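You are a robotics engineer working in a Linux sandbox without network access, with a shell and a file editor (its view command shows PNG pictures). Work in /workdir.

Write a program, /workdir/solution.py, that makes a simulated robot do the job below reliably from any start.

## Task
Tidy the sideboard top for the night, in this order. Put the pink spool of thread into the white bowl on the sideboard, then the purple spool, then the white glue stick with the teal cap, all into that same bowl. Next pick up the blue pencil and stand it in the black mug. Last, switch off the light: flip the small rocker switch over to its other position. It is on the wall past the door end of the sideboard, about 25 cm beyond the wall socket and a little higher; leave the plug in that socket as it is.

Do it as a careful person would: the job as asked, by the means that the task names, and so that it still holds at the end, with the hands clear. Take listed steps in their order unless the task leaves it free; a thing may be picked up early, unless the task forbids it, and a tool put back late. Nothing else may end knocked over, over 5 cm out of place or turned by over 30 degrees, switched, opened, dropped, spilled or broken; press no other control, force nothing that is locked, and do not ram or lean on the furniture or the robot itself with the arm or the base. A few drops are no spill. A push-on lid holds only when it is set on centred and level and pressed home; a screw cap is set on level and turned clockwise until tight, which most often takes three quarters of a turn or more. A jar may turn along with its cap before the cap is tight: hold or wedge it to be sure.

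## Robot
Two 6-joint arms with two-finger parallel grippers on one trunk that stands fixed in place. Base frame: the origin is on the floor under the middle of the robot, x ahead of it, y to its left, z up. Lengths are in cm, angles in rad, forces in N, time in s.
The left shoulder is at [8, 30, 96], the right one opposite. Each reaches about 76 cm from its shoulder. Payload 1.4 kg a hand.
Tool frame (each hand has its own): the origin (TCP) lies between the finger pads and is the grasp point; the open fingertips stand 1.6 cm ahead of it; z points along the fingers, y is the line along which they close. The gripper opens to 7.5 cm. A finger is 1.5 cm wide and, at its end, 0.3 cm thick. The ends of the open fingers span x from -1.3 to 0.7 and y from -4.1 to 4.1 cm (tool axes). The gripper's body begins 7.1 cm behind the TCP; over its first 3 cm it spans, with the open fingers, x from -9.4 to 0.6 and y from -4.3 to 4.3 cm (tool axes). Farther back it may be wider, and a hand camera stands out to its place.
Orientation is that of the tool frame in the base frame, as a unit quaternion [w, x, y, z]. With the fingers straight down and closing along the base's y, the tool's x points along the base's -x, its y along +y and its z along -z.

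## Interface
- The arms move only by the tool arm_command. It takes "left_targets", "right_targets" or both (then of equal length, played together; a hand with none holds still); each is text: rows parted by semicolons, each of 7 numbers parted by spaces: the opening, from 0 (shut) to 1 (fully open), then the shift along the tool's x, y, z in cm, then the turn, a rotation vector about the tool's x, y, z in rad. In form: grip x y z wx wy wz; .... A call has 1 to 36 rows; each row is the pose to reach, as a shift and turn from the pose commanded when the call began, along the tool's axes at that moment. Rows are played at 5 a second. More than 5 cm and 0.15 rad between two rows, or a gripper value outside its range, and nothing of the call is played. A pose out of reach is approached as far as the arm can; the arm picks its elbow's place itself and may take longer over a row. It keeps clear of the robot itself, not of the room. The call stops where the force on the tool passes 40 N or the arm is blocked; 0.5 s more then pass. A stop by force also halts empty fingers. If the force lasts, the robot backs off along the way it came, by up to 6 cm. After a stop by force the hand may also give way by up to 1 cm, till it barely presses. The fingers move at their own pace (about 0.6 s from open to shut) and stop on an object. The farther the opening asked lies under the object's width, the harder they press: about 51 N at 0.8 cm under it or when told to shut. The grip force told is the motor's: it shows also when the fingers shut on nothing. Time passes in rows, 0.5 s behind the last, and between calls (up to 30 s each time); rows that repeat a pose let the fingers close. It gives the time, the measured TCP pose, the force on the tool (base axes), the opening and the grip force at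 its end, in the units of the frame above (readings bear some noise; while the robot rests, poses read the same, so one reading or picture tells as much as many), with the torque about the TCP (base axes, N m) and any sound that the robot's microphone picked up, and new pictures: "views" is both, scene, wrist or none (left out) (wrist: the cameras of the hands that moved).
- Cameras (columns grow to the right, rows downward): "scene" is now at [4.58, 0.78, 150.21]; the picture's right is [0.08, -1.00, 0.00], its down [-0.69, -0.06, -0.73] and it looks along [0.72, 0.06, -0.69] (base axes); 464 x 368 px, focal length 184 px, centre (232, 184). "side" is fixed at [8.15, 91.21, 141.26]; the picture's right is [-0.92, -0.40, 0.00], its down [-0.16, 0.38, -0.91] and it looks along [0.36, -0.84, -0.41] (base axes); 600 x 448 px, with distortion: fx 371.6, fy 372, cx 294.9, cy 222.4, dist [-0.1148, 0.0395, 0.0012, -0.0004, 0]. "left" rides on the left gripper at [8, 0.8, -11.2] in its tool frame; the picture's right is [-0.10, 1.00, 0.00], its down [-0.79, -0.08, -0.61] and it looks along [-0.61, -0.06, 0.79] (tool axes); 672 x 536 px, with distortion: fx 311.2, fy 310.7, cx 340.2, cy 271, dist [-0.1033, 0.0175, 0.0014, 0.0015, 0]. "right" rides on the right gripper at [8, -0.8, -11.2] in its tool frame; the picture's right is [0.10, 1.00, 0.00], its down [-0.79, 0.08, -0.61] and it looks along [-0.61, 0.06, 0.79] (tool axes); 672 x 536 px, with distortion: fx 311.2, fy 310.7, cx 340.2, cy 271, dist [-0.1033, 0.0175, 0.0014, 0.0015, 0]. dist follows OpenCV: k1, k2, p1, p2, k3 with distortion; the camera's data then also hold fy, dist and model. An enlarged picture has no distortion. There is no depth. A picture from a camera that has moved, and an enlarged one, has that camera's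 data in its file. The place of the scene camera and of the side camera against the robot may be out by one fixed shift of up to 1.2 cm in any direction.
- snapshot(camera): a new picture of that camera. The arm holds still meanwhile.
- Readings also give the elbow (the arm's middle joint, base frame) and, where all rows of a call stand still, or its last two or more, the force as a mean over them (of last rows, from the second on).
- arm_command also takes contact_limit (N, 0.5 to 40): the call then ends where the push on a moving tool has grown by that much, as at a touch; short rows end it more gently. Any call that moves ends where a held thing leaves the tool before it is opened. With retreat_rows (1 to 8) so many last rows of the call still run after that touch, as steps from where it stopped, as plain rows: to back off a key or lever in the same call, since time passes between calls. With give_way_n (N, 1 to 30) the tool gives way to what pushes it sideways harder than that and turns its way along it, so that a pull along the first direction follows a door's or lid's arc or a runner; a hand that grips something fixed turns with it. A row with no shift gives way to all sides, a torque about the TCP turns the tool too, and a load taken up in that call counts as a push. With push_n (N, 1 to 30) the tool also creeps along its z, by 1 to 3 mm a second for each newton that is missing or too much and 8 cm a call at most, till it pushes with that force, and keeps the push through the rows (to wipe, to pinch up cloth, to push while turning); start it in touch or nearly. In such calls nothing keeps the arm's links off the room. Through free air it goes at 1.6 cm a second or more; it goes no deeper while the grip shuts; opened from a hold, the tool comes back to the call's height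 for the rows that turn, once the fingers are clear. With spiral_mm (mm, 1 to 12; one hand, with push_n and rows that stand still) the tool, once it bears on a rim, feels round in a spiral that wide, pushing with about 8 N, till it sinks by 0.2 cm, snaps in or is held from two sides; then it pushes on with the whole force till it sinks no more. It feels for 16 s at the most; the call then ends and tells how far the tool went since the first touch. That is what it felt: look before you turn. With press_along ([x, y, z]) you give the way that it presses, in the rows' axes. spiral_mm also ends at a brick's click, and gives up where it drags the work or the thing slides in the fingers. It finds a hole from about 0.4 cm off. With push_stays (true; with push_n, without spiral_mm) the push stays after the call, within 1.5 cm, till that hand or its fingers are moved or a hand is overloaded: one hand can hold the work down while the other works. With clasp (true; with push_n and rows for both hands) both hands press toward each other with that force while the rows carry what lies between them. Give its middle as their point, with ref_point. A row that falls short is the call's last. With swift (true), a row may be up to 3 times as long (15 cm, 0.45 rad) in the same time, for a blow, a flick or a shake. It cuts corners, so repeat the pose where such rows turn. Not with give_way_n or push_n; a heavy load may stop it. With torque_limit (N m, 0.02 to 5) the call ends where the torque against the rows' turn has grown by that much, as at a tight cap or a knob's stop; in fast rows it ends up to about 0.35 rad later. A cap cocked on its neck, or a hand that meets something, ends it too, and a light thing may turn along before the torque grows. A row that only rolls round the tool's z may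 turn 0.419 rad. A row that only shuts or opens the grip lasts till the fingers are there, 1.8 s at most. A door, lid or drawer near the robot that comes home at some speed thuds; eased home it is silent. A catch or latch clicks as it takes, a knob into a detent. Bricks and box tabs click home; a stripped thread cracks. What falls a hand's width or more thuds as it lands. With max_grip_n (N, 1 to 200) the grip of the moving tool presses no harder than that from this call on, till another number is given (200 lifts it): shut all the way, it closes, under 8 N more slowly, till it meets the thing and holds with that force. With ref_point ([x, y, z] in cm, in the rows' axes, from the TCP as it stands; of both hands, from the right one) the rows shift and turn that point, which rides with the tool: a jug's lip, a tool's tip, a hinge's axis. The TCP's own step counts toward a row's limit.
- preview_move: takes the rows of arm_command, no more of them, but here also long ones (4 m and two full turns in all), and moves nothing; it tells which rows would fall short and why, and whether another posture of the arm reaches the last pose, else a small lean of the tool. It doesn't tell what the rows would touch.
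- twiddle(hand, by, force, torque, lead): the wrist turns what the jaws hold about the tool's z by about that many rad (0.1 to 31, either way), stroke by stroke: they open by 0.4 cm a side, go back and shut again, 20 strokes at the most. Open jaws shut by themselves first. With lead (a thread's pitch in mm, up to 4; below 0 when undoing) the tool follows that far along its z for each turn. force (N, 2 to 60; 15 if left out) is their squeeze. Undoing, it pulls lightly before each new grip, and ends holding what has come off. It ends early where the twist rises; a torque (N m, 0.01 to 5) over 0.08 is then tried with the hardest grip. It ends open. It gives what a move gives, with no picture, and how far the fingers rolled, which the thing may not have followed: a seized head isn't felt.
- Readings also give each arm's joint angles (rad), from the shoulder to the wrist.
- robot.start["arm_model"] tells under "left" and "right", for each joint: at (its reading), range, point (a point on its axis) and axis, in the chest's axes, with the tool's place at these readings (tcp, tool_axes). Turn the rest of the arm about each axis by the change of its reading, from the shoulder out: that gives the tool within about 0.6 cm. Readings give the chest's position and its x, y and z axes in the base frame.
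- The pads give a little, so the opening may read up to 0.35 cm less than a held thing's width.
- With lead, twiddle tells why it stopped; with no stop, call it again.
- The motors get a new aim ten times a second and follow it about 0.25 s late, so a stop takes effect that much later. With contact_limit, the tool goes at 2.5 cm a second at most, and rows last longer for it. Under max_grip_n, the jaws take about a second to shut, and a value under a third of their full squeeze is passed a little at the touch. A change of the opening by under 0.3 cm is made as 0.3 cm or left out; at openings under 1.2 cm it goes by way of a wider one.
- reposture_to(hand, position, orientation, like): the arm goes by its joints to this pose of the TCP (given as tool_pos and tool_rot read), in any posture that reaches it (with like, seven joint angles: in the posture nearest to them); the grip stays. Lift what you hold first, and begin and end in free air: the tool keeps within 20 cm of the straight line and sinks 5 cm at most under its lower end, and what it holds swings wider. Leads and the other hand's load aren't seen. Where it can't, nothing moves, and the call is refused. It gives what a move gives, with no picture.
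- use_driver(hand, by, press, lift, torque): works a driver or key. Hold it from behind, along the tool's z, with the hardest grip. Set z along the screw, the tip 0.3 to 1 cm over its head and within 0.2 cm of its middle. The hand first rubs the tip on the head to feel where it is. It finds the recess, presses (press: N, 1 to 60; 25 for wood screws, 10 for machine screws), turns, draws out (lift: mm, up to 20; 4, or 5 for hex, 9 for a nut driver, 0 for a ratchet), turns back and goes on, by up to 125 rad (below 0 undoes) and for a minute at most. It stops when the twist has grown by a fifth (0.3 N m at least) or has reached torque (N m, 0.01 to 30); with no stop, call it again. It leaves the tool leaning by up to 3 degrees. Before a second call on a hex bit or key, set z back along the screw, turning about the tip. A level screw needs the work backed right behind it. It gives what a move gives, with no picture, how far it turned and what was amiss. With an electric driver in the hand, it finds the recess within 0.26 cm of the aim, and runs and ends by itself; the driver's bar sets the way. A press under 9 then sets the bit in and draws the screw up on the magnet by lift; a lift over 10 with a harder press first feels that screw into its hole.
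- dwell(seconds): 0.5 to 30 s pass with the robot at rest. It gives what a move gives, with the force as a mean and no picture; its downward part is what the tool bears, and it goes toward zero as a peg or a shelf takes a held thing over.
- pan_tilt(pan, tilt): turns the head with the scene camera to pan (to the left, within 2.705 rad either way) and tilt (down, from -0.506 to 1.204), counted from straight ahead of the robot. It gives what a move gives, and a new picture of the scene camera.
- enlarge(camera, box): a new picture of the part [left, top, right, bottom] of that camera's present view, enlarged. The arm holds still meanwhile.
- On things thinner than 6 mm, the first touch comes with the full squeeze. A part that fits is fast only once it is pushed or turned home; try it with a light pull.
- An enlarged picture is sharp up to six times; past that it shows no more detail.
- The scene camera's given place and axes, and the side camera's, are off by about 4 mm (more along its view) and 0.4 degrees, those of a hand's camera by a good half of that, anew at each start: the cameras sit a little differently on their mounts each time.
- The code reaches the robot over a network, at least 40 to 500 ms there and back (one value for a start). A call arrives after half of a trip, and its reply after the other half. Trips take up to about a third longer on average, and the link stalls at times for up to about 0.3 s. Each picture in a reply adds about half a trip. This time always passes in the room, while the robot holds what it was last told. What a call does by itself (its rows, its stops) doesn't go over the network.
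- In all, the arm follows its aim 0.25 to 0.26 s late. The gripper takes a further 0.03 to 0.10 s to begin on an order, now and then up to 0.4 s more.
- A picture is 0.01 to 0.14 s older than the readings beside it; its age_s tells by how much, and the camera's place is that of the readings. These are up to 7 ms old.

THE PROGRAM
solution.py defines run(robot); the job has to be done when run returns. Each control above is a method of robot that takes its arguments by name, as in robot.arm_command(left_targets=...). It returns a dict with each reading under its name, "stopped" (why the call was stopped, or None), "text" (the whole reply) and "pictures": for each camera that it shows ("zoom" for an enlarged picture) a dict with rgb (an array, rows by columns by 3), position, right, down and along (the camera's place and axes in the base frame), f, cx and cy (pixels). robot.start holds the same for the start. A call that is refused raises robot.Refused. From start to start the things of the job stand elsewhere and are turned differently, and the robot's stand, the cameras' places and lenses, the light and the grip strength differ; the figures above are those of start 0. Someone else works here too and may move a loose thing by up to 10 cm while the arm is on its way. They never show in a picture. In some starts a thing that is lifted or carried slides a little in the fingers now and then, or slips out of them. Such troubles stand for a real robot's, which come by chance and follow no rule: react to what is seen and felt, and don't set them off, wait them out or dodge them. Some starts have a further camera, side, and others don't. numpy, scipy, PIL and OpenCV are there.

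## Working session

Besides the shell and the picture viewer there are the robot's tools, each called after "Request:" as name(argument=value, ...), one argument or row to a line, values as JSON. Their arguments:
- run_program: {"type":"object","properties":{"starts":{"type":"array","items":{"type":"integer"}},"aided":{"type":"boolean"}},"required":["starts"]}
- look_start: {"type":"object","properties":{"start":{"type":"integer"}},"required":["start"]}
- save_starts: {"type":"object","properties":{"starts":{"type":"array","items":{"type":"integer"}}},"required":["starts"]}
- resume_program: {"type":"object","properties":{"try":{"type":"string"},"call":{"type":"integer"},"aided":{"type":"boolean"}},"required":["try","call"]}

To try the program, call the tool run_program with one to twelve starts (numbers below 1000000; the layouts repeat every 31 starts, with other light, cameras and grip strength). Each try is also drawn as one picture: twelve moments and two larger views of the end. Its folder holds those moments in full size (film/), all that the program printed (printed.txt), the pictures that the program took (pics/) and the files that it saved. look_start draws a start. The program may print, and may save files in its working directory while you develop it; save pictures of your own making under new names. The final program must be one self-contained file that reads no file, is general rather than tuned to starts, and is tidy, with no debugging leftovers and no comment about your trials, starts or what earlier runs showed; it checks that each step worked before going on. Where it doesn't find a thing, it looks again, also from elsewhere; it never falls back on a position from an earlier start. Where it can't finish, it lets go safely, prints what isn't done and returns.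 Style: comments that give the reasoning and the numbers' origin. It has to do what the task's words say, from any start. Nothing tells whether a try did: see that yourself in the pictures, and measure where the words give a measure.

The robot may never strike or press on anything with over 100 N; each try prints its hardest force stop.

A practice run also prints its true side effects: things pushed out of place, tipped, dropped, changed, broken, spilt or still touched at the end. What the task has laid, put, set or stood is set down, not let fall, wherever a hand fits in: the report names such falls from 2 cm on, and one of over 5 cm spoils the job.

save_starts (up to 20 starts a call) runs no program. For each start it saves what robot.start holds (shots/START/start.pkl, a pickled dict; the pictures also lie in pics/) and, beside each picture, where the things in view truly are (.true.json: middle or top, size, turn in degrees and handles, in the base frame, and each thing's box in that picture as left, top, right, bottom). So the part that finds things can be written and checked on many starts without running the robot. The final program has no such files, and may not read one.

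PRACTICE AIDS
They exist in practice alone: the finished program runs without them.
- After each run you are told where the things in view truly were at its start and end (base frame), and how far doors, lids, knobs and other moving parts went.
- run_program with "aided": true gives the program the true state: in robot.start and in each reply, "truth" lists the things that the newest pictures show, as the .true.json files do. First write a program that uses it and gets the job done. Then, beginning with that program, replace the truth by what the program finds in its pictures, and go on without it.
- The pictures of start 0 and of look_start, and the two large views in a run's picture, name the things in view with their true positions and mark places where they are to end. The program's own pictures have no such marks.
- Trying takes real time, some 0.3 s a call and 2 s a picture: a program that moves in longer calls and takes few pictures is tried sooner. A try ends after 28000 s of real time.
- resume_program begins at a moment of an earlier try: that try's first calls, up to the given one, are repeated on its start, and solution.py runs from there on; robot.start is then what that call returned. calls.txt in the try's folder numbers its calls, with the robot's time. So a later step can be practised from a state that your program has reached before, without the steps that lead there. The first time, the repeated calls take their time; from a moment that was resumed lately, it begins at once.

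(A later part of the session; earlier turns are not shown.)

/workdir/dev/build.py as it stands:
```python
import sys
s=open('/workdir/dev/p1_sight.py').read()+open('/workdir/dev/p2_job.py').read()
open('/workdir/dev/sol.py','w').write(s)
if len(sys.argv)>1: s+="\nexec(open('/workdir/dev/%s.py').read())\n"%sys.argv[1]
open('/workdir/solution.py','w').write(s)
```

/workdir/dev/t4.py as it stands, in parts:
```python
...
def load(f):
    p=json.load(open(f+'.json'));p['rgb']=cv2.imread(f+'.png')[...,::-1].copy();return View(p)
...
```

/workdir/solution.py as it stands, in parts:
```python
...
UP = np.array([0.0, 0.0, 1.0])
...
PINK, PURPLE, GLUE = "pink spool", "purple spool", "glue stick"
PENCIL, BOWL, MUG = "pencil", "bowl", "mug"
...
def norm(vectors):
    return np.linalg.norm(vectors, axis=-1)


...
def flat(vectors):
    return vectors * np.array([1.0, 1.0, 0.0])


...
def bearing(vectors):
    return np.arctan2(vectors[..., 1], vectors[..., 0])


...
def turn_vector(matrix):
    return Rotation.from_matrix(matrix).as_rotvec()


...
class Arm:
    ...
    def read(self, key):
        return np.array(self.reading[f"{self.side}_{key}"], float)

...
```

```bash
cd /workdir; cat dev/p2_job.py | head -520
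```

```text
# ---------------------------------------------------------------- the arms

FULLY_OPEN = 7.5
JOINTS = [0, 1, 3, 4, 5, 6]  # the readings list a seventh, fixed joint


class Arm:
    """One arm with its hand and camera. All its poses are true ones, with the twist applied."""

    def __init__(self, robot, side):
        self.robot, self.side, self.reading = robot, side, robot.start
        model, chest = robot.start["arm_model"][side], np.array(robot.start["chest position"])
        self.rest = np.array(model["at"])[JOINTS]
        self.limits = np.array(model["range"])[JOINTS].T
        self.pivots = np.array(model["point"])[JOINTS] + chest
        self.spins = unit(np.array(model["axis"])[JOINTS])
        self.rest_tcp = np.array(model["tcp"]) + chest
        self.rest_axes = Rotation.from_matrix(np.array(model["tool_axes"]).T).as_matrix()
        self.twist = np.eye(3)  # from the tool's axes as read to its true axes
        self.opening = FULLY_OPEN  # as last asked
        self.held = None  # (name, Thing in tool axes)
        self.parked = False

    def read(self, key):
        return np.array(self.reading[f"{self.side}_{key}"], float)

    @property
    def position(self):
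        return self.read("tool_pos")

    @property
    def axes(self):
        w, x, y, z = self.read("tool_rot")
        return Rotation.from_quat([x, y, z, w]).as_matrix() @ self.twist

    @property
    def joints(self):
        return self.read("joint angles")[JOINTS]

    def facing(self, point):
        """The yaw in which the arm reaches out to a point."""
        return bearing(point - self.pivots[0])

    def forward(self, joints):
        """The tool's positions and axes for rows of joint angles, and the Jacobians."""
        axes, shift, pivots, spins = np.eye(3)[None], np.zeros(3), [], []
        for angles, pivot, spin in zip((joints - self.rest).T, self.pivots, self.spins):
            moved = axes @ pivot + shift
            axes = axes @ turn(np.outer(angles, spin))
            shift = moved - axes @ pivot
            pivots.append(moved + np.zeros_like(shift))
            spins.append(axes @ spin)
        positions, spins = axes @ self.rest_tcp + shift, np.array(spins)
        jacobians = np.concatenate([np.cross(spins, positions - np.array(pivots)), 20 * spins], -1)
        return positions, axes @ self.rest_axes @ self.twist, jacobians.transpose(1, 0, 2)

    def solve(self, positions, axes):
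        """Joint angles for rows of poses, and their distance from the limits (-1: not reached)."""
        joints = np.tile(self.rest, (len(positions), 1))
        joints[:, 0] += self.spins[0, 2] * (self.facing(positions) - self.facing(self.rest_tcp))
        for _ in range(25):
            reached, turned, slopes = self.forward(joints)
            # A turn weighs like a shift at 20 cm, about the hand's length.
            miss = np.hstack([positions - reached, 20 * turn_vector(axes @ turned.swapaxes(1, 2))])
            step = np.linalg.solve(slopes @ slopes.swapaxes(1, 2) + np.eye(6),
                                   slopes @ miss[..., None])[..., 0]
            joints = np.clip(joints + step / np.maximum(2 * abs(step).max(1, keepdims=True), 1),
                             *self.limits)
        slack = np.minimum(joints - self.limits[0], self.limits[1] - joints)
        slack[:, 2] /= 2  # a nearly straight elbow is weak and hard to steer
        return joints, np.where(norm(miss) < 0.1, slack.min(1), -1.0)

    def command(self, rows, **options):
        text = ";".join(" ".join(f"{value:.4f}" for value in (self.opening / FULLY_OPEN, *row))
                        for row in rows)
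        self.reading = self.robot.arm_command(**{f"{self.side}_targets": text}, **options)
        self.parked = False

    def follow(self, positions, axes, pace, touch=None):
        """Go along a finely sampled path from the present pose, at pace cm a row at most.

        Rows count from the measured pose. The sag and lag of the joints are then taken out
        afresh by each move. With touch (N) the move may end at a contact; returns whether it did.
        """
        turns = norm(turn_vector(axes[1:] @ axes[:-1].swapaxes(1, 2)))
        steps = np.maximum(norm(np.diff(positions, axis=0)) / pace, turns / min(0.04 * pace, 0.11))
        progress = np.concatenate([[0], np.cumsum(steps)])
        # The first and last rows are short, so that a held thing isn't jerked.
        ramp = np.arange(1, int(progress[-1]) + 4)
        strides = np.minimum(np.minimum(ramp, ramp[::-1]) / 3, 1)
        strides = strides if strides.sum() >= progress[-1] else np.append(strides, strides[-1] * 3)
        marks = np.searchsorted(progress, np.cumsum(strides) / strides.sum() * progress[-1])
        marks = np.append(np.minimum(marks[:-1], len(positions) - 1), len(positions) - 1)
        origin, frame = self.position, self.axes @ self.twist.T
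        options = {"contact_limit": touch} if touch else {}
        for chunk in np.array_split(marks, -(-len(marks) // 28)):  # under half a turn a call
            wanted = axes[chunk] @ self.twist.T
            self.command(np.hstack([(positions[chunk] - origin) @ frame,
                                    turn_vector(frame.T @ wanted)]), **options)
            origin, frame = positions[chunk[-1]], wanted[-1]
            self.check_hold()
            if self.reading["stopped"] and touch:
                return True
            if self.reading["stopped"]:
                raise Setback(f"the {self.side} arm was stopped: {self.reading['stopped']}")
            if "out of reach" in self.reading["text"]:
                raise Setback(f"the {self.side} arm fell short")
        return False

    def go(self, position, axes=None, pace=1.5, touch=None):
        """Move in a straight line."""
        share = np.linspace(0, 1, 300)[:, None]
        swing = np.zeros(3) if axes is None else turn_vector(axes @ self.axes.T)
        return self.follow(self.position + share * (position - self.position),
                           turn(share * swing) @ self.axes, pace, touch)

    def settle(self, position, axes, tolerance=0.15):
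        """Take out what the joints' friction leaves of a move; it has a dead band of some mm."""
        for _ in range(5):
            if norm(position - self.position) < tolerance:
                break
            self.go(position, axes)

    def set_opening(self, opening):
        self.opening = opening
        self.command(np.zeros((4, 6)))

    def holds(self, name):
        """Whether the fingers rest on something as thick as this; pads give by up to 0.35 cm."""
        width = 2 * SHAPES[name].radius
        return 0.5 * width < self.read("opening") < 1.15 * width + 0.3

    def check_hold(self):
        if self.held and (self.read("opening") < SHAPES[self.held[0]].radius):
            name, self.held = self.held[0], None
            raise Setback(f"the {name} slipped out of the fingers")

    def outline(self):
        """What rides with the tool, as groups of spheres in tool axes."""
        groups = list(hand_spheres(max(self.opening, self.read("opening"))))
        return groups + [thing_spheres(*self.held)] if self.held else groups

    def look(self, room, doubt=0.03):
        """Take a picture, and learn from it how the hand is truly turned, up to 2 doubts off."""
        picture = self.robot.snapshot(camera=self.side)["pictures"][self.side]
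        steps = np.radians(np.arange(-round(np.degrees(2 * doubt)), round(np.degrees(2 * doubt)) + 1))
        correction = align_with_room(self.own_view(picture), room,
                                     np.column_stack(grid(steps, steps, steps)), doubt)
        self.twist = self.twist @ self.axes.T @ correction @ self.axes
        return self.own_view(picture)

    def look_closer(self, view, centre, half):
        reply = self.robot.enlarge(camera=self.side, box=view.box_round(centre, half))
        return self.own_view(reply["pictures"]["zoom"])

    def own_view(self, picture):
        """The picture with its camera turned about the TCP to where it truly is."""
        view, position, axes = View(picture), self.position, self.axes
        correction = axes @ self.twist @ axes.T
        view.position = position + correction @ (view.position - position)
        view.axes = correction @ view.axes
        left, right, rest = hand_spheres(self.read("opening"))
        for spheres in (left, right, rest[rest[:, 2] > -10], *self.outline()[3:]):
            view.mask_out(np.column_stack([position + spheres[:, :3] @ axes.T, spheres[:, 3]]))
        return view


@dataclass(frozen=True)
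class Plan:
    """A pose at which a hand takes or leaves a thing, and the pose from which it comes in."""
    cost: float
    arm: Arm
    position: np.ndarray
    axes: np.ndarray
    entry: np.ndarray


# ---------------------------------------------------------------- what is where

class World:
    """The things' places, as the hands measure them, and the room that they leave."""

    def __init__(self):
        self.things = {}
        self.iron = None  # points of its outline
        self.wall = None  # a Thing whose axis points into the wall
        self.room = np.eye(3)  # the room's axes
        self.floor = TOP
        self.bias = np.zeros(3)  # from the head camera's measure to the hands'

    def shift(self, shift):
        self.things = {name: thing.shifted(shift) for name, thing in self.things.items()}
        self.iron = None if self.iron is None else self.iron + shift
        self.floor += shift[2]
        self.bias = self.bias + shift

    def merge(self, seen):
        """Take over what a hand's camera saw, and move the rest by the common difference."""
        differences = [flat(thing.centre - self.things[name].centre)
                       for name, thing in seen.items() if name in self.things]
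        small = [difference for difference in differences if norm(difference) < 2.5]
        if small:  # a larger one is a thing that was moved
            self.shift(np.median(small, 0))
        self.things.update(seen)

    def inside(self, name, vessel):
        return (name in self.things and vessel in self.things and SHAPES[vessel].radius
                > norm(flat(self.things[name].centre - self.things[vessel].centre)))

    def from_iron(self, points):
        """How far points lie outside the iron's outline."""
        if self.iron is None:
            return np.full(points.shape[:-1], 99.0)
        sides = heading(np.arange(16) * np.pi / 8).T
        return (points @ sides - (self.iron @ sides).max(0)).max(-1)

    def from_bowl(self, points):
        """The distance to the bowl's shell, which is 0.3 cm thick."""
        offset = points - self.things[BOWL].centre
        at = np.stack([norm(flat(offset)), offset[..., 2] + SHAPES[BOWL].length / 2], -1)
        gaps = []
        for start, end in zip(BOWL_PROFILE, BOWL_PROFILE[1:]):
            share = np.clip((at - start) @ (end - start) / norm(end - start) ** 2, 0, 1)
            gaps.append(norm(at - start - share[..., None] * (end - start)))
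        return np.min(gaps, 0) - 0.1

    def clearance(self, positions, axes, spheres, ignore=()):
        """For each pose, the least gap between spheres that ride with the tool and anything else."""
        points = positions[:, None] + spheres[:, :3] @ axes.swapaxes(1, 2)
        height = points[..., 2] - self.floor

        def beyond(side, end):
            return np.hypot(side.clip(0), end.clip(0)) + np.maximum(side, end).clip(None, 0)

        iron = self.from_iron(points)
        # Fingertips, and what they hold, have to come near the top.
        gaps = [height + 2.0 * (spheres[:, 2] > -4), beyond(iron, height - IRON_BODY),
                beyond(iron + 3.5, height - IRON_HANDLE)]
        if self.wall and "wall" not in ignore:
            gaps.append((self.wall.centre - points) @ self.wall.axis - 1)
        for name, thing in self.things.items():
            if name in ignore:
                continue
            if name == BOWL:
                gaps.append(self.from_bowl(points))
                continue
            along = (points - thing.centre) @ thing.axis
            away = norm(points - thing.centre - along[..., None] * thing.axis)
            gap = beyond(away - SHAPES[name].radius, abs(along) - SHAPES[name].length / 2)
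            # Brushing what lies in the bowl does little harm, and the mug's handle is on one
            # side only, so these count as farther off.
            gaps.append(gap + 0.7 * self.inside(name, BOWL))
            if name == MUG:
                gaps.append(beyond(away - MUG_HANDLE, height - SHAPES[MUG].length + 1) + 1)
        return (np.min(gaps, 0) - spheres[:, 3]).min(1)

    def search(self, view, name, near=None, within=99.0):
        """Look for one thing in one picture, anywhere or within a distance of a place."""
        if name in (BOWL, MUG):
            if near is None:
                return find_vessel(view, name, self.floor, WORK_MIDDLE, WORK_HALF[:2])
            return find_vessel(view, name, self.floor, near, (within, within))
        home = MUG if name == PENCIL else BOWL
        pixel = find_within(view, name, home, self.things[home]) if home in self.things else None

        def allowed(place):  # the iron's dial and buttons are as teal as the glue stick's cap
            return (self.from_iron(place) > 0 and (abs(place - WORK_MIDDLE) < WORK_HALF + 8).all()
                    and (near is None or norm(flat(place - near)) < within))

        if pixel is None and name == PENCIL:
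            return find_pencil(view, self.floor)
        if pixel is None:
            return find_cylinder(view, name, self.floor, allowed)
        vessel = self.things[home].centre
        if name == PENCIL:
            return Thing(flat(vessel) + (self.floor + MUG_FLOOR + SHAPES[name].length / 2) * UP, UP)
        # What shows of a thing in the bowl is its near side, at about the bowl's mid-height.
        place = view.at_height(pixel, vessel[2]) + unit(flat(vessel - view.position))
        return Thing(vessel + (place - vessel) * min(1, 3.5 / norm(place - vessel)), UP)


WORK_MIDDLE = np.array([48.0, 15.0, TOP])  # the part of the top that the arms can reach
WORK_HALF = np.array([24.0, 40.0, 6.0])


# ---------------------------------------------------------------- choosing poses

HOVER = 7.0  # from this far above a grasp the camera sees the thing clear of the fingers
GRIP_HEIGHT = {PINK: 2.9, PURPLE: 2.9, GLUE: 5.5}  # when standing: just above the middle
PENCIL_GRIP = 3.6  # from its middle; the 12.2 cm below keep the fingers above the mug's rim
APPROACH_PLAY, RELEASE_PLAY = 2.4, 1.0  # by how much the fingers open wider than the thing


def cheapest(arm, positions, axes, entries, costs):
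    """The cheapest of the poses that the arm can take, with a price on joints near a limit."""
    order = np.argsort(costs)[:np.isfinite(costs).sum()]
    best = None
    for batch in np.array_split(order, max(len(order) // 150, 1)):
        if not len(batch) or (best and best.cost < costs[batch[0]]):
            break
        slack = np.minimum(arm.solve(positions[batch], axes[batch])[1],
                           arm.solve(entries[batch], axes[batch])[1])
        total = costs[batch] + np.where(slack > 0.05, 20 * (0.28 - slack).clip(0) ** 2, np.inf)
        index = batch[total.argmin()]
        if total.min() < (best.cost if best else np.inf):
            best = Plan(total.min(), arm, positions[index], axes[index], entries[index])
    return best


def crowding(world, positions, axes, entries, spheres, wanted, ignore):
    """A price on coming nearer to things than wanted, on the way in; infinite for a collision."""
    gap = np.min([world.clearance(positions + share * (entries - positions), axes, spheres, ignore)
                  for share in (0, 0.25, 0.6, 1)], 0)
    return np.where(gap > 0.1, 2 * (wanted - gap).clip(0) ** 2, np.inf)


def plan_bowl(world, arm, name, held):
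    """Where in the bowl, and how, to set down what the hand holds (given in tool axes)."""
    bowl = world.things[BOWL].centre
    spots = np.vstack([np.zeros(3), 1.4 * heading(np.arange(6) * np.pi / 3),
                       2.5 * heading(np.arange(12) * np.pi / 6)])
    swing, tilt, spot = grid(np.radians(np.arange(-80, 81, 20)), np.radians(np.arange(0, 61, 10)),
                             range(len(spots)))
    axes, spot = hand_axes(arm.facing(bowl) + swing, tilt), spots[spot]
    body = thing_spheres(name, held)
    positions = flat(bowl + spot - axes @ held.centre)
    # Lower the thing until an edge is 0.2 cm above the bowl's inside.
    edges = positions[:, None] + body[body[:, 3] == 0, :3] @ axes.swapaxes(1, 2)
    bottom = world.floor + np.interp(norm(flat(edges - bowl)), *BOWL_PROFILE.T)
    positions[:, 2] = (bottom - edges[..., 2]).max(1) + 0.2
    lowest = edges[..., 2].min(1) + positions[:, 2] - world.floor
    entries = positions + np.outer(SHAPES[BOWL].length + 2.5 - lowest, UP)
    hand = np.vstack(hand_spheres(2 * SHAPES[name].radius + RELEASE_PLAY))
    costs = (crowding(world, positions, axes, entries, hand, 1.5, [name])
             + crowding(world, positions, axes, entries, body, 1.3, [name, BOWL])
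             + 1.5 * (lowest - 1.1).clip(0) + 0.3 * swing ** 2)
    lean = np.arccos(abs(axes @ held.axis)[:, 2].clip(0, 1))
    if name == GLUE:
        # Standing, it could topple later. So it is leant against the wall, cap upwards.
        top = positions + axes @ held.centre + SHAPES[GLUE].length / 2 * (axes @ held.axis)
        costs += 5 * (np.radians(45) - lean).clip(0) ** 2
        costs += 0.15 * (world.from_bowl(top) - SHAPES[GLUE].radius - 0.8).clip(0) ** 2
    else:
        # Spools go to the far side, on their end or on their side, and leave room for the stick.
        costs += 0.25 * (2.5 - spot[:, 0]) + np.minimum(lean, np.pi / 2 - lean) ** 2
    return cheapest(arm, positions, axes, entries, costs)


def plan_mug(world, arm, name, held):
    """How to stand the held pencil in the mug. It leans towards the hand, as it will at rest."""
    mug = world.things[MUG].centre
    down = held.axis * np.sign(held.axis @ held.centre)  # the longer end goes in
    foot = held.centre + SHAPES[name].length / 2 * down
    swing, lean = grid(np.radians(np.arange(-90, 91, 15)), np.radians([5, 10, 15, 20]))
    yaw = arm.facing(mug) + swing
    axes = hand_axes(yaw, np.arctan2(down[2], down[0]) * -1 + np.pi / 2 - lean)
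    # The foot enters at the mug's middle. At the end the pencil crosses the axis half-way up.
    depth = SHAPES[MUG].length - MUG_FLOOR
    positions = (flat(mug) + heading(yaw) * (depth / 2 * np.tan(lean))[:, None]
                 + (world.floor + MUG_FLOOR + 0.3) * UP - axes @ foot)
    entries = flat(mug) + (world.floor + SHAPES[MUG].length + 2.5) * UP - axes @ foot
    hand = np.vstack(hand_spheres(3.0))
    costs = (crowding(world, positions, axes, entries, hand, 2.2, [name])
             + 0.4 * swing ** 2 + 10 * (lean - np.radians(16)) ** 2)
    return cheapest(arm, positions, axes, entries, costs)


def plan_leaving(world, arm, name, held):
    return (plan_mug if name == PENCIL else plan_bowl)(world, arm, name, held)


def in_tool_axes(thing, position, axes):
    """A thing as the hand will hold it: closing, the fingers centre and straighten it."""
    return Thing((thing.centre - position) @ axes * [1, 0, 1], unit(thing.axis @ axes * [1, 0, 1]))


def grasp_poses(world, name, yaw, tilt):
    """The tool's poses for taking a thing with these yaws, at one tilt."""
    thing, axes = world.things[name], hand_axes(yaw, tilt)
    # The fingers reach farther to the side away from the camera, so aim 0.3 cm short.
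    positions = flat(thing.centre - 0.3 * heading(yaw))
    tips = 1.6 * np.cos(tilt) + 0.75 * abs(np.sin(tilt))  # their lowest corner, below the TCP
    if thing.upright:
        height = GRIP_HEIGHT[name]
    elif name == PENCIL:
        positions, height = flat(thing.centre + PENCIL_GRIP * heading(yaw)), tips
    else:
        height = tips + 0.3
    return positions + (world.floor + height) * UP, axes


def plan_grasp(world, arms, name):
    """The hand and pose for taking a thing that are best for taking and for leaving it."""
    thing, plans = world.things[name], []
    yaw = np.radians(np.arange(-180, 180, 10))
    tilts = (0, 10, 20, 30, 40, 50)
    if not thing.upright:
        yaw = bearing(thing.axis) + np.array([0, np.pi])
        # Leaning back over the pencil, the hand needs to swing up less far at the mug.
        tilts = (-30, -20, -10, 0, 10) if name == PENCIL else (-20, -10, 0, 10, 20, 30, 40, 50)
    hand = np.vstack(hand_spheres(2 * SHAPES[name].radius + APPROACH_PLAY))
    for arm, tilt in product(arms, np.radians(tilts)):
        positions, axes = grasp_poses(world, name, yaw, tilt)
        entries = positions + HOVER * UP
        swing = np.angle(np.exp(1j * (yaw - arm.facing(thing.centre))))
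        costs = 2 * crowding(world, positions, axes, entries, hand, 2.0, [name]) + 0.15 * swing ** 2
        costs += 0.3 * tilt if name == PENCIL else 0.6 * (tilt - 0.3) ** 2
        if not arm.parked:  # a hand that is already there keeps its pose unless it has cause
            costs -= 1.0 * (norm(turn_vector(axes @ arm.axes.T)) < 0.08) + 0.5
        plans.append(cheapest(arm, positions, axes, entries, costs))
    best = None
    for plan in sorted(filter(None, plans), key=lambda plan: plan.cost):
        if best and best.cost < plan.cost:
            break
        leaving = plan_leaving(world, plan.arm, name, in_tool_axes(thing, plan.position, plan.axes))
        if leaving and (best is None or plan.cost + leaving.cost < best.cost):
            best = replace(plan, cost=plan.cost + leaving.cost)
    return best


def plan_route(world, arm, position, axes, ignore=()):
    """Joint angles on the way to a pose: the flattest arc over the things that keeps clear."""
    goal, slack = arm.solve(position[None], axes[None])
    if slack[0] < 0:
        raise Setback(f"the {arm.side} arm can't reach {np.round(position)}")
    share = np.linspace(0, 1, 400)[:, None]
    spheres, best = np.vstack(arm.outline()), (-np.inf, None)
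    for lift, lead in product((0, 0.06, 0.12, 0.2, 0.3, 0.45), (0, 0.2)):
        # Swinging the shoulder back lifts the hand in any posture; lead lifts it before it leaves.
        onward = np.clip((share - lead) / (1 - 2 * lead), 0, 1)
        joints = arm.joints + onward * (goal - arm.joints)
        joints[:, 1] -= lift * np.minimum(np.sin(np.pi * share[:, 0]) * (1 + 3.5 * lead), 1)
        positions, turned, _ = arm.forward(joints)
        gaps = world.clearance(positions[::7], turned[::7], spheres, ignore)
        # Near its ends the way can't be freer than they are.
        wanted = np.minimum(2.2, np.minimum(gaps[0] + 8 * share[::7, 0],
                                            gaps[-1] + 8 * (1 - share[::7, 0])) - 0.3)
        best = max(best, ((gaps - wanted).min(), (positions, turned)), key=lambda pair: pair[0])
        if best[0] >= 0:
            break
    if best[0] < -1.8:
        raise Setback(f"no free way for the {arm.side} arm to {np.round(position)}")
    return best[1]


# ---------------------------------------------------------------- the job

# Where a hand waits (place, yaw, tilt), out of the head camera's view of the top and the switch.
PARKING = {"left": ((25, 55, 105), 0.7, 0.45), "right": ((36, -40, 101), -0.3, 0.45)}
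# Places from which a hand's camera looks over the top for a thing that the head doesn't see.
LOOKOUTS = (("right", (38, -4, 100), 0.7, 0.35), ("left", (42, 18, 101), -0.3, 0.3),
            ("left", (42, 38, 101), 0.2, 0.3), ("right", (48, -12, 101), 0.4, 0.5))
ATTEMPTS = 5


class Job:
    def __init__(self, robot):
        self.robot, self.world = robot, World()
        self.arms = {side: Arm(robot, side) for side in ("left", "right")}
        self.taken_at = None  # the Plan by which the held thing was picked up

    # ---- moving and looking

    def travel(self, arm, position, axes, ignore=()):
        for other in self.arms.values():
            if other is not arm:
                self.park(other)
        ignore = [*ignore, arm.held[0]] if arm.held else ignore
        arm.follow(*plan_route(self.world, arm, position, axes, ignore), 2.0 if arm.held else 3.2)

    def park(self, arm):
        if not arm.parked:
            place, yaw, tilt = PARKING[arm.side]
            arm.follow(*plan_route(self.world, arm, np.array(place, float), hand_axes(yaw, tilt)), 3.2)
            arm.parked = True

    def prepare(self):
        """Learn the room's axes and the hands' twists, and clear the view."""
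        world = self.world
        yaws = np.outer(np.radians(np.arange(-40, 41)), UP)
        turned = align_with_room(View(self.robot.start["pictures"]["scene"]), np.eye(3), yaws, 1.0)
        world.room = turn(-turn_vector(turned)[2] * UP)
        for arm in self.arms.values():
            # Straight up first: the hand starts low, and maybe beside the mug.
            arm.go(arm.position + (98.5 - arm.position[2]) * UP)
            arm.look(world.room, doubt=0.1)
            self.park(arm)
        world.wall = self.find_switch()[0]

    def head_view(self, pan, tilt):
        view = View(self.robot.pan_tilt(pan=pan, tilt=tilt)["pictures"]["scene"])
        view.position += self.world.bias
        return view

    def head_closer(self, view, centre, half):
        reply = self.robot.enlarge(camera="scene", box=view.box_round(centre, half))
        closer = View(reply["pictures"]["zoom"])
        closer.position = view.position
        return closer

    def survey(self, needed):
        """Find everything anew with the head; look with the hands for needed things it misses."""
        world = self.world
        for arm in self.arms.values():
            self.park(arm)
        whole = self.head_view(0.2, 0.95)
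        # Two halves that overlap by a pencil's length; enlarged, a spool is some 25 px wide.
        views = [self.head_closer(whole, WORK_MIDDLE + [0, side * 16, 3], (22, 24, 3))
                 for side in (-1, 1)]
        world.iron, world.things = find_iron(whole, world.floor), {}
        for name in (BOWL, MUG, *FOR_THE_BOWL, PENCIL):
            found = [thing for view in views if (thing := world.search(view, name))]
            if found:
                world.things[name] = max(found, key=lambda thing: thing.score)
        for side, place, yaw, tilt in LOOKOUTS:
            if all(name in world.things for name in needed):
                break
            arm = self.arms[side]
```

```bash
cd /workdir; cat dev/p2_job.py | tail -n +521
```

```text
            arm.opening = FULLY_OPEN
            self.travel(arm, np.array(place, float), hand_axes(yaw, tilt))
            view = arm.look(world.room)
            for name in needed:
                if name not in world.things and (thing := world.search(view, name)):
                    world.things[name] = thing
        return [name for name in needed if name not in world.things]

    def inspect(self, arm, name):
        """Measure a thing, the top's height and the thing's neighbours from above a grasp."""
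        world, shape = self.world, SHAPES[name]
        view = arm.look(world.room)
        thing = world.search(view, name, world.things[name].centre, 15)
        if thing is None:
            raise Setback(f"the {name} is no longer where it was")
        if name == PENCIL:
            sized = find_pencil(view, world.floor, by_size=True)
        else:
            colour = thing.centre + np.mean(shape.parts[0][1:]) * thing.axis
            sized = size_up(arm.look_closer(view, colour, 2.6), name, thing)
        if sized and abs(sized.centre[2] - thing.centre[2]) < 1.2:  # the readings' worst error
            world.shift((sized.centre[2] - thing.centre[2]) * UP)
            thing = sized
        seen = {name: thing}
        for other, known in world.things.items():
            if other not in (name, PENCIL) and not (other != BOWL and world.inside(other, BOWL)):
                found = world.search(view, other, known.centre, 2.5)
                if found and found.score > 0.7 and norm(found.centre - view.position) < 35:
                    seen[other] = found
        world.merge(seen)

    # ---- taking and leaving

    def pick(self, name):
        """Take a thing, and return the arm that holds it."""
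        world, looked = self.world, False
        for _ in range(6):
            plan = plan_grasp(world, self.arms.values(), name)
            if plan is None:
                raise Setback(f"there is no free way to grasp the {name}")
            arm = plan.arm
            if not (looked and norm(plan.entry - arm.position) < 2.5
                    and norm(turn_vector(plan.axes @ arm.axes.T)) < 0.12):
                arm.opening = 2 * SHAPES[name].radius + APPROACH_PLAY
                self.travel(arm, plan.entry, plan.axes)
                self.inspect(arm, name)
                looked = True
            elif self.descend(plan, name):
                return arm
            else:
                arm.go(plan.entry)
                looked = False
        raise Setback(f"the {name} doesn't stay in one place")

    def descend(self, plan, name):
        """Go down on a thing and lift it. Returns False if it was moved meanwhile."""
        world, arm, thing = self.world, plan.arm, self.world.things[name]
        arm.go(plan.entry - 1.0 * UP, plan.axes)
        arm.go(plan.position + 2.5 * UP, plan.axes)
        arm.settle(plan.position + 2.5 * UP, plan.axes, 0.25)
        now = world.search(arm.look(world.room), name, thing.centre, 15)
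        if now is None:
            raise Setback(f"the {name} is no longer where it was")
        world.things[name] = now
        if norm(now.centre - thing.centre) > 1.5:
            return False
        plan = replace(plan, position=plan.position + flat(now.centre - thing.centre))
        if name == PENCIL:
            # The fingertips have to touch the top: the soft joints take up the extra 0.4 cm.
            arm.go(plan.position + 1.0 * UP, plan.axes, 0.8)
            arm.settle(plan.position + 1.0 * UP, plan.axes, 0.2)
            arm.go(plan.position - 0.4 * UP, plan.axes, 0.4, touch=10)
        else:
            arm.go(plan.position + 0.3 * UP, plan.axes, 0.8)
            arm.settle(plan.position, plan.axes)
        held = in_tool_axes(now, arm.position, arm.axes)
        if name == PENCIL:
            held = in_tool_axes(now, flat(arm.position) + plan.position[2] * UP, arm.axes)
        arm.set_opening(0)
        if not arm.holds(name):
            self.let_go(arm, name, plan.entry)
            raise Setback(f"the fingers missed the {name}")
        arm.held, self.taken_at = (name, held), plan
        del world.things[name]
        arm.go(plan.entry, pace=1.2)
        return True

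    def let_go(self, arm, name, way_out):
        arm.held = None
        arm.set_opening(2 * SHAPES[name].radius + (2.2 if name == PENCIL else RELEASE_PLAY))
        arm.go(way_out, pace=1.2)

    def confirm_vessel(self, arm, vessel):
        """Look at the bowl or mug from the hand, else from the head. Returns how far off it was."""
        world = self.world
        known = world.things[vessel].centre
        found = find_vessel(arm.look(world.room), vessel, world.floor, known, (13, 13))
        if found is None or found.score < 0.45:
            view = self.head_closer(self.head_view(0.2, 0.95), known, (18, 18, 4))
            found = find_vessel(view, vessel, world.floor, known, (13, 13))
        if found is None or found.score < 0.45:
            raise Setback(f"the {vessel} is no longer where it was")
        for name in [name for name in world.things if world.inside(name, vessel)]:
            world.things[name] = world.things[name].shifted(flat(found.centre - known))
        return norm(flat(found.centre - known))

    def place(self, arm):
        """Set the held thing down in its vessel."""
        world, (name, held) = self.world, arm.held
        vessel = MUG if name == PENCIL else BOWL
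        for _ in range(4):
            plan = plan_leaving(world, arm, name, held)
            if plan is None:
                raise Setback(f"there is no free way into the {vessel}")
            self.travel(arm, plan.entry, plan.axes)
            known = world.things[vessel].centre
            if self.confirm_vessel(arm, vessel) < 2.5:
                break
        else:
            raise Setback(f"the {vessel} doesn't stay in one place")
        shift = world.things[vessel].centre - known
        entry, position = plan.entry + shift, plan.position + shift
        arm.go(entry - 0.8 * UP, plan.axes)
        arm.settle(entry - 0.8 * UP, plan.axes, 0.3)
        if not arm.go(position + 0.8 * UP, plan.axes, 0.8, touch=12):
            arm.go(position, plan.axes, 0.4, touch=12)
        if arm.position[2] > position[2] + 2:
            arm.go(entry)
            raise Setback(f"the {name} met something on its way into the {vessel}")
        # Back along the fingers from the pencil, which stands between them; else straight up.
        self.let_go(arm, name, position - 6 * plan.axes[:, 2] + 1.5 * UP if name == PENCIL else entry)
        world.things[name] = Thing(position + plan.axes @ held.centre, plan.axes @ held.axis)

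    def recover(self):
        """Put a thing that is still held back where it stood, and get the hands clear."""
        for arm in self.arms.values():
            if arm.held:
                name, plan = arm.held[0], self.taken_at
                self.travel(arm, plan.entry, plan.axes)
                arm.go(plan.position, plan.axes, 0.8, touch=12)
                self.let_go(arm, name, plan.entry)
            elif not arm.parked and arm.position[2] < self.world.floor + 12:
                arm.go(flat(arm.position) + (self.world.floor + 12) * UP)

    def put_away(self, name):
        """Bring one thing into its vessel. Returns whether it is seen there."""
        vessel = MUG if name == PENCIL else BOWL
        for attempt in range(ATTEMPTS + 1):
            try:
                self.recover()
                if attempt or name not in self.world.things or vessel not in self.world.things:
                    missing = self.survey([vessel, name])
                    if missing:
                        print(f"Not seen anywhere: {', '.join(missing)}")
                        return False
                if self.world.inside(name, vessel):
                    return True
                if attempt < ATTEMPTS:
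                    self.place(self.pick(name))
            except (Setback, self.robot.Refused) as setback:
                print(f"Setback with the {name}: {setback}")
        return False

    # ---- the switch

    def find_switch(self):
        """The switch's plate and its rocker's lean as the head sees them, or (None, None)."""
        room = self.world.room
        for pan in (-0.4, -0.75, 0.0):
            whole = self.head_view(pan, 0.45)
            # The wall lies just within the arms' reach, a switch at about elbow height above it.
            near = np.array([74.0, 70 * np.tan(pan), 118.0])
            wide = self.head_closer(whole, near, (1, 28, 22))
            for _ in range(3):
                rough = find_plate(wide, room, near, (28, 22), np.arange(-15, 16, 3), 0.05, 0.2)
                if rough is None:
                    break
                view = self.head_closer(whole, rough.centre, (1, 8, 8))
                plate = find_plate(view, room, rough.centre, (2, 2), np.arange(-8, 8.1, 0.5), 0.04, 0.08)
                lean = rocker_lean(view, room, plate) if plate else None
                if lean is not None and 0.25 < abs(lean) < 1.3:  # 7 degrees on 5.5 cm are 0.67 cm
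                    return plate, lean
                wide.mask_out(np.array([[*rough.centre, 0.7 * PLATE]]))  # the socket is as large
        return None, None

    def press_rocker(self, plate, lean, depth):
        """Press the half of the rocker that stands out, with the shut fingers."""
        world, arm, inward = self.world, self.arms["right"], plate.axis
        arm.opening = 0
        yaw = bearing(inward)
        self.travel(arm, plate.centre - 14 * inward + 1.0 * UP, hand_axes(yaw, np.radians(75)))
        view = arm.look_closer(arm.look(world.room), plate.centre, (1, 8, 8))
        plate = find_plate(view, world.room, plate.centre, (3.5, 3.5), np.arange(-3, 3.1, 0.2),
                           0.012, 0.06) or plate
        spot = plate.centre + np.sign(lean) * 0.32 * ROCKER[1] * UP - (ROCKER_PROUD + 0.2) * inward
        # Pointing upwards brings the wrist nearer to the shoulder's height, and so reaches farther.
        swing, tilt = grid(np.radians(np.arange(-20, 21, 5)), np.radians(np.arange(85, 126, 5)))
        axes = hand_axes(yaw + swing, tilt)
        tips = axes @ np.array([0.0, 0.0, 1.6]) + np.outer(0.7 * abs(np.cos(tilt)), inward)
        plan = cheapest(arm, spot - tips + depth * inward, axes, spot - tips - 2.5 * inward,
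                        (tilt - np.pi / 2) ** 2 + swing ** 2)
        if plan is None:
            raise Setback("the switch is out of reach")
        arm.go(plan.entry - 2 * inward, plan.axes, 2.0)
        arm.settle(plan.entry, plan.axes)
        arm.go(plan.position, plan.axes, 0.4, touch=18)
        arm.go(plan.entry - 8 * inward)

    def flip_switch(self):
        """Returns whether the rocker is seen in its other position."""
        before = None
        for attempt in range(ATTEMPTS + 1):
            try:
                for arm in self.arms.values():
                    self.park(arm)
                plate, lean = self.find_switch()
                if plate is None:
                    print("Not seen anywhere: light switch")
                    return False
                before = before or lean
                if lean * before < 0:
                    return True
                if attempt < ATTEMPTS:
                    self.press_rocker(plate, lean, 1.0 + 0.4 * attempt)
            except (Setback, self.robot.Refused) as setback:
                print(f"Setback with the switch: {setback}")
        return False


def run(robot):
    job = Job(robot)
    job.prepare()
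    left = [name for name in (*FOR_THE_BOWL, PENCIL) if not job.put_away(name)]
    if not job.flip_switch():
        left.append("light switch")
    print("Not done: " + ", ".join(left) if left else "All done.")
```

View /workdir/start0/pics/000_scene.png

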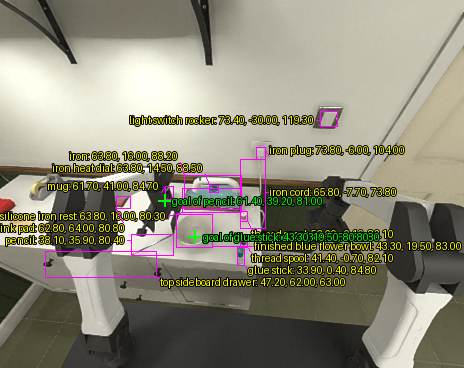

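```bash
cd /workdir; cat tab.py; cat dev/t6.py; cat mont.py; ls shots/0 shots/0/pics; python3 -c "
import json;d=json.load(open('shots/0/pics/000_scene.true.json'));print(json.dumps(d)[:5000])"; ls runs/005_start0 runs/005_start0/pics | head -50
```

```text
import json,glob,pickle,sys
import numpy as np, cv2
def truth(s):
    T={}
    for c in ['scene','side','left','right']:
        try: d=json.load(open(f'shots/{s}/pics/000_{c}.true.json'))
        except: continue
        for t in d['things']:
            T[(t['name'],tuple(t['centre']))]=t
    return list(T.values())
if __name__=='__main__':
  ims=[]
  for s in range(32):
    T=truth(s)
    st=pickle.load(open(f'shots/{s}/start.pkl','rb'))
    sw=[t for t in T if 'rocker' in t['name']]
    print(s,'side' in st['pictures'],st['left_tool_pos'][2],[(t['centre'],t['now']) for t in sw],st['pictures']['scene']['f'],st['pictures']['left']['f'],st['pictures']['left']['rgb'].shape,[t['name'] for t in T if t.get('tilt') and 'plug' not in t['name']], st['chest position'])
    im=np.full((250,330,3),255,np.uint8);k=4
    P=lambda x,y:(int((57-y)*k),int((80-x)*k))
    first=True
    for t in T:
        x,y,z=t['centre'];n=t['name']
        if 'spool' in n: cv2.circle(im,P(x,y),int(1.4*k),(180,105,255) if first else (160,0,100),-1);first=False
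        if 'bowl' in n: cv2.circle(im,P(x,y),int(7.1*k),(100,100,100),1)
        if 'glue' in n: cv2.circle(im,P(x,y),int(1.25*k),(160,160,0),-1)
        if n=='mug':
            h=t['handles'][0];cv2.circle(im,P(x-(h[0]-x)*.35,y-(h[1]-y)*.35),int(3.9*k),(0,0,0),2);cv2.line(im,P(x,y),P(h[0],h[1]),(0,0,0),2)
        if n=='pencil':
            a=np.radians(t['yaw']);d=8.6*np.array([np.cos(a),np.sin(a)]);cv2.line(im,P(x-d[0],y-d[1]),P(x+d[0],y+d[1]),(255,0,0),2);cv2.circle(im,P(x+d[0],y+d[1]),3,(0,0,255),-1)
        if n=='iron':
            cv2.rectangle(im,P(x-5.75,y-14),P(x+5.75,y+14),(150,150,0),1)
            cv2.rectangle(im,P(x-32,y-22),P(x+12,y+60),(0,150,0),1)
    cv2.putText(im,str(s),(5,20),0,.6,(0,0,0),2);cv2.rectangle(im,(0,0),(329,249),(0,0,0),1)
    ims.append(im)
  cv2.imwrite('layouts.png',np.vstack([np.hstack(ims[i*6:i*6+6]) if i<5 else np.hstack(ims[30:32]+[ims[0]*0]*4) for i in range(6)]))
import sys,pickle,time; sys.path.insert(0,'/workdir'); from tab import truth
from sol import *
np.set_printoptions(precision=1,suppress=True,linewidth=200)
class R: pass
def mkworld(s):
    w=World();T=truth(s);sp=[PINK,PURPLE]
    for t in T:
        c=np.array(t['centre']);n=t['name']
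        if 'spool' in n: w.things[sp.pop(0)]=Thing(c,UP)
        if 'bowl' in n: w.things[BOWL]=Thing(c,UP)
        if 'glue' in n: w.things[GLUE]=Thing(c,UP)
        if n=='pencil': w.things[PENCIL]=Thing(c,heading(np.radians(t['yaw'])))
        if n=='mug': w.things[MUG]=Thing(c-flat(np.array(t['handles'][0])-c)*.35,UP)
        if 'rocker' in n: w.wall=Thing(c+[.6,0,0],np.array([1.,0,0]))
    return w
def yt(R): 
    f=np.cross(R[:,1],UP);return int(round(np.degrees(bearing(f)))),int(round(np.degrees(np.arctan2(R[:,2]@f,-R[2,2]))))
if __name__=='__main__':
  for s in map(int,sys.argv[1:]):
    r=R();r.start=pickle.load(open(f'shots/{s}/start.pkl','rb'));w=mkworld(s);w.iron=find_iron(View(r.start['pictures']['scene']),80)
    arms=[Arm(r,h) for h in('left','right')]
    for a in arms:a.parked=True
    t=time.time();o=f'{s:2d}'
    for n in(*FOR_THE_BOWL,PENCIL):
        p=plan_grasp(w,arms,n)
        if p is None: o+=' | NONE';w.things.pop(n);continue
        h=in_tool_axes(w.things[n],p.position,p.axes);l=plan_leaving(w,p.arm,n,h)
        c1=w.clearance(p.position[None],p.axes[None],np.vstack(hand_spheres(2*SHAPES[n].radius+APPROACH_PLAY)),[n])[0]
        c2=w.clearance(l.position[None],l.axes[None],np.vstack(hand_spheres(2*SHAPES[n].radius+1)),[n])[0]
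        o+=f' | {p.arm.side[0]} {yt(p.axes)} {c1:.1f}>{yt(l.axes)} {c2:.1f} ${p.cost:.1f}'.replace(', ',',')
        w.things[n]=Thing(l.position+l.axes@h.centre,l.axes@h.axis)
    print(o,f'{time.time()-t:.0f}s')
import sys,cv2,numpy as np
# usage: mont.py cols scale files...
cols=int(sys.argv[1]);sc=float(sys.argv[2]);fs=sys.argv[3:]
ims=[cv2.imread(f) for f in fs]
H=max(i.shape[0] for i in ims);W=max(i.shape[1] for i in ims)
out=[]
for f,i in zip(fs,ims):
    o=np.zeros((H,W,3),np.uint8);o[:i.shape[0],:i.shape[1]]=i
    o=cv2.resize(o,None,fx=sc,fy=sc,interpolation=cv2.INTER_AREA if sc<1 else cv2.INTER_CUBIC)
    cv2.putText(o,f.split('/')[-1][:-4],(3,14),0,.5,(0,255,255),1);out.append(o)
while len(out)%cols: out.append(out[0]*0)
cv2.imwrite('m.png',np.vstack([np.hstack(out[i:i+cols]) for i in range(0,len(out),cols)]))
shots/0:
pics
start.pkl

shots/0/pics:
000_left.json
000_left.png
000_left.true.json
000_right.json
000_right.png
000_right.true.json
000_scene.json
000_scene.png
000_scene.true.json
000_side.json
000_side.png
000_side.true.json
{"time_s": 0.0, "things": [{"name": "thread spool", "centre": [53.6, -0.1, 82.1], "size": [2.8, 2.8, 4.3], "yaw": 79.0, "tilt": 0, "foot_top_z": [80.0, 84.3], "box": [240, 211, 247, 221]}, {"name": "finished blue flower bowl", "centre": [43.3, 19.5, 83.0], "size": [14.4, 14.0, 6.1], "yaw": 2.0, "tilt": 0, "foot_top_z": [80.0, 86.1], "box": [176, 214, 212, 247]}, {"name": "thread spool", "centre": [41.4, -0.7, 82.1], "size": [2.8, 2.8, 4.3], "yaw": 61.0, "tilt": 0, "foot_top_z": [80.0, 84.3], "box": [240, 235, 247, 247]}, {"name": "glue stick", "centre": [33.9, 0.4, 84.8], "size": [2.5, 2.4, 9.7], "yaw": -77.0, "tilt": 0, "foot_top_z": [80.0, 89.7], "box": [237, 246, 244, 265]}, {"name": "pencil", "centre": [38.1, 35.9, 80.4], "size":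 [17.2, 0.8, 0.8], "yaw": -53.0, "tilt": 0, "foot_top_z": [80.0, 80.8], "box": [131, 234, 173, 255]}, {"name": "mug", "centre": [61.7, 41.0, 84.7], "size": [11.6, 7.8, 9.5], "yaw": 82.0, "tilt": 0, "foot_top_z": [80.0, 89.5], "handles": [[62.4, 46.3, 85.5]], "box": [165, 186, 173, 199]}, {"name": "light switch rocker", "centre": [73.4, -30.0, 119.3], "handles": [[73.4, -30.0, 117.3]], "moves": "turns", "axis": [0.0, -1.0, 0.0], "pivot": [73.5, -30.0, 119.3], "now": 7.0, "shut_open": [-7.0, 7.0], "box": [320, 111, 337, 126]}, {"name": "iron heat dial", "centre": [63.8, 14.5, 88.5], "handles": [[63.8, 14.5, 88.6]], "moves": "turns", "axis": [0.0, 0.0, -1.0], "pivot": [63.8, 14.5, 88.0], "now": 0.0, "shut_open": [0.0, 270.0], "box": [209, 185, 218, 192]}, {"name": "iron", "centre": [63.8, 16.0, 88.2], "size": [28.0, 11.5, 15.1], "yaw": -90.0, "tilt": 0, "foot_top_z": [80.6, 95.7], "handles": [[63.8, 15.0, 93.5]], "box": [184, 175, 241, 209]}, {"name": "silicone iron rest", "centre": [63.8, 16.0, 80.3], "size": [29.0, 13.5, 0.6], "yaw": -90.0, "tilt": 0, "foot_top_z": [80.0, 80.6], "box": [182, 188, 241, 212]}, {"name": "iron cord", "centre": [65.8, -7.7, 73.8], "corners": [[58.6, -10.3, 74.4], [58.6, -10.3, 73.6], [72.8, -5.8, 99.6], [63.8, 1.9, 85.6]], "top_z": 101.0, "box": [240, 159, 265, 228]}, {"name": "gift card", "centre": [42.8, 67.0, 80.2], "corners": [[38.6, 60.9, 80.0], [46.1, 60.4, 80.0], [47.0, 73.1, 80.0], [39.5, 73.6, 80.0]], "top_z": 80.3, "own_corners": [[39.5, 73.6, 80.0], [38.6, 60.9, 80.0], [46.1, 60.4, 80.0], [47.0, 73.1, 80.0]], "lies_open": 1.0}, {"name": "ink pad", "centre": [62.8, 64.0, 80.8], "size": [11.0, 14.4, 1.6], "yaw": -90.0, "tilt": 0, "foot_top_z": [80.0, 81.6], "box": [116, 196, 130, 208]}, {"name": "top sideboard drawer", "centre": [47.2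, 62.0, 63.0], "handles": [[31.6, 62.0, 66.0]], "moves": "slides", "axis": [-1.0, 0.0, 0.0], "now": 0.0, "shut_open": [0.0, 30.8], "box": [45, 251, 156, 277]}, {"name": "iron plug", "centre": [73.8, -6.0, 104.0], "size": [3.6, 4.0, 4.3], "yaw": -90.0, "tilt": 90, "foot_top_z": [102.0, 106.0], "box": [256, 147, 265, 159]}]}
runs/005_start0:
calls.txt
film
film.png
log.pkl
pics
printed.txt
solution.py

runs/005_start0/pics:
000_left.json
000_left.png
000_right.json
000_right.png
000_scene.json
000_scene.png
000_side.json
000_side.png
002_left.json
002_left.png
003_zoom.json
003_zoom.png
004_left.json
004_left.png
006_zoom.json
006_zoom.png
007_left.json
007_left.png
008_zoom.json
008_zoom.png
009_left.json
009_left.png
011_zoom.json
011_zoom.png
016_right.json
016_right.png
017_zoom.json
017_zoom.png
019_zoom.json
019_zoom.png
020_right.json
020_right.png
021_zoom.json
021_zoom.png
024_scene.json
024_scene.png
025_zoom.json
025_zoom.png
026_right.json
026_right.png
```

```bash
cd /workdir; cat > dev/shim.py <<'EOF'
# dev-only tracing wrapped round the program
import pickle as _pk, time as _tm, traceback as _tb, functools as _ft
np.set_printoptions(precision=2, suppress=True, linewidth=200)
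_S = dict(n=0, t=0.0, truth={}, log=[], f=None)
def _say(*a):
    if _S['f'] is None: _S['f'] = open('trace.txt', 'w')
    print(f"[{_S['n']:3d} t={_S['t']:6.1f}]", *a, file=_S['f'], flush=True)
def _take_truth(reply):
    T = reply.get('truth')
    if not T: return
    if isinstance(T, dict): T = T.get('things', [])
    sp = [t for t in T if t['name'] == 'thread spool']
    for t in T:
        if t['name'] != 'thread spool': _S['truth'][t['name']] = t
    if len(sp) == 2: _S['truth']['sp0'], _S['truth']['sp1'] = sp
    elif len(sp) == 1:
        ks = [k for k in ('sp0', 'sp1') if k in _S['truth']]
        if len(ks) == 2:
            k = min(ks, key=lambda k: norm(np.array(_S['truth'][k]['centre']) - sp[0]['centre']))
            _S['truth'][k] = sp[0]
def _true(name):
    key = {PINK: 'sp0', PURPLE: 'sp1', GLUE: 'glue stick', PENCIL: 'pencil', MUG: 'mug', BOWL: 'finished blue flower bowl', 'switch': 'light switch rocker'}[name]
    t = _S['truth'].get(key)
    if not t: return None
    c = np.array(t['centre'])
    if name == MUG: c = c - flat(np.array(t['handles'][0]) - c) * .35
    return c
def _d(name, thing):
    if thing is None: return f'{name}: None'
    c = _true(name)
    return f"{name}: {thing.centre} ax{np.round(thing.axis, 2)} s{thing.score:.2f}" + ('' if c is None else f' err{thing.centre - c}')
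def _yt(R):
    f = np.cross(R[:, 1], UP)
    return int(round(np.degrees(bearing(f)))), int(round(np.degrees(np.arctan2(R[:, 2] @ f, -R[2, 2]))))
class _Proxy:
    def __init__(s, r):
        s._r = r; s.start = r.start; s.Refused = r.Refused; _take_truth(r.start)
        _S['log'].append(('start', {}, {k: v for k, v in r.start.items()}))
    def __getattr__(s, name):
        fn = getattr(s._r, name)
        def call(**k):
            try: rep = fn(**k)
            except s._r.Refused as e:
                _say('REFUSED', name, e); raise
            if name != 'preview_move': _S['n'] += 1
            _S['t'] = rep.get('t', _S['t']); _take_truth(rep)
            _S['log'].append((name, k, rep))
            if name == 'arm_command':
                side = 'left' if 'left_targets' in k else 'right'
                rows = k[side + '_targets'].split(';')
                g = lambda key: np.array(rep[f'{side}_{key}'])
                _say(f"   {side[0]} rows={len(rows)} pos={g('tool_pos')} F={np.round(g('wrist_force'), 0)} open={g('opening')} gf={g('finger_force')}",
                     {a: b for a, b in k.items() if 'targets' not in a} or '', f"STOP {rep['stopped']}" if rep['stopped'] else '',
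                     ' '.join(l for l in rep['text'].split('\n') if 'sound' in l.lower() or 'reach' in l.lower()))
            else: _say('  ', name, k)
            return rep
        return call
def _wrap(owner, name, after=None, before=None):
    fn = owner[name] if isinstance(owner, dict) else getattr(owner, name)
    @_ft.wraps(fn)
    def w(*a, **k):
        if before: _say(before(*a, **k))
        t0 = _tm.process_time()
        try: r = fn(*a, **k)
        except Setback as e:
            if not getattr(e, 'said', 0): _say('SETBACK', name, e); e.said = 1
            raise
        if after: _say(after(r, *a, **k), f'({_tm.process_time() - t0:.1f}s)')
        return r
    if isinstance(owner, dict): owner[name] = w
    else: setattr(owner, name, w)
exec(open('/workdir/dev/shim_hooks.py').read())
_run = run
def run(robot):
    try: _run(_Proxy(robot))
    except Exception:
        _say(_tb.format_exc()); print(_tb.format_exc()[-600:])
    finally:
        _say('END')
        for _, _, rep in _S['log']:
            for p in (rep.get('pictures') or {}).values(): p['rgb'] = cv2.imencode('.png', p['rgb'])[1]
        _pk.dump(_S['log'], open('log.pkl', 'wb'))
EOF
cat > dev/shim_hooks.py <<'EOF'
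def _pl(p): return 'None' if p is None else f'{p.arm.side} {p.position} yt{_yt(p.axes)} ${p.cost:.2f}'
def _w(job): return '\n' + '\n'.join('              ' + _d(n, t) for n, t in job.world.things.items()) + f'\n              floor {job.world.floor:.2f} bias {job.world.bias}'
_wrap(Job, 'survey', after=lambda r, j, *a: f'survey missing={r}' + _w(j))
_wrap(Job, 'inspect', after=lambda r, j, *a: 'inspect' + _w(j))
_wrap(Job, 'put_away', before=lambda j, n: f'======== {n}', after=lambda r, j, n: f'put_away {n} -> {r}')
_wrap(Job, 'descend', before=lambda j, p, n: f'descend {_pl(p)}', after=lambda r, j, p, n: f'descend -> {r} held={p.arm.held}')
_wrap(Job, 'travel', before=lambda j, a, p, ax, *r: f'travel {a.side} {p} yt{_yt(ax)}')
_wrap(Job, 'confirm_vessel', after=lambda r, j, a, v: f'confirm {r:.2f} ' + _d(v, j.world.things[v]))
_wrap(Job, 'place', before=lambda j, a: 'place')
_wrap(Job, 'find_switch', after=lambda r, j: _d('switch', r[0]) + f' lean={r[1]}')
_wrap(Job, 'press_rocker', before=lambda j, *a: 'press')
_wrap(Arm, 'look', after=lambda r, a, *x, **k: f'look twist={np.degrees(turn_vector(a.twist))} yt{_yt(a.axes)}')
_wrap(globals(), 'plan_grasp', after=lambda r, *a: 'plan_grasp ' + _pl(r))
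_wrap(globals(), 'find_plate', after=lambda r, *a: _d('switch', r))
_wrap(globals(), 'size_up', after=lambda r, v, n, t: 'size_up ' + _d(n, r) + ' from ' + _d(n, t))
EOF
python3 dev/build.py shim; python3 -c "import ast;ast.parse(open('solution.py').read())"
```

```text
(no output)
```

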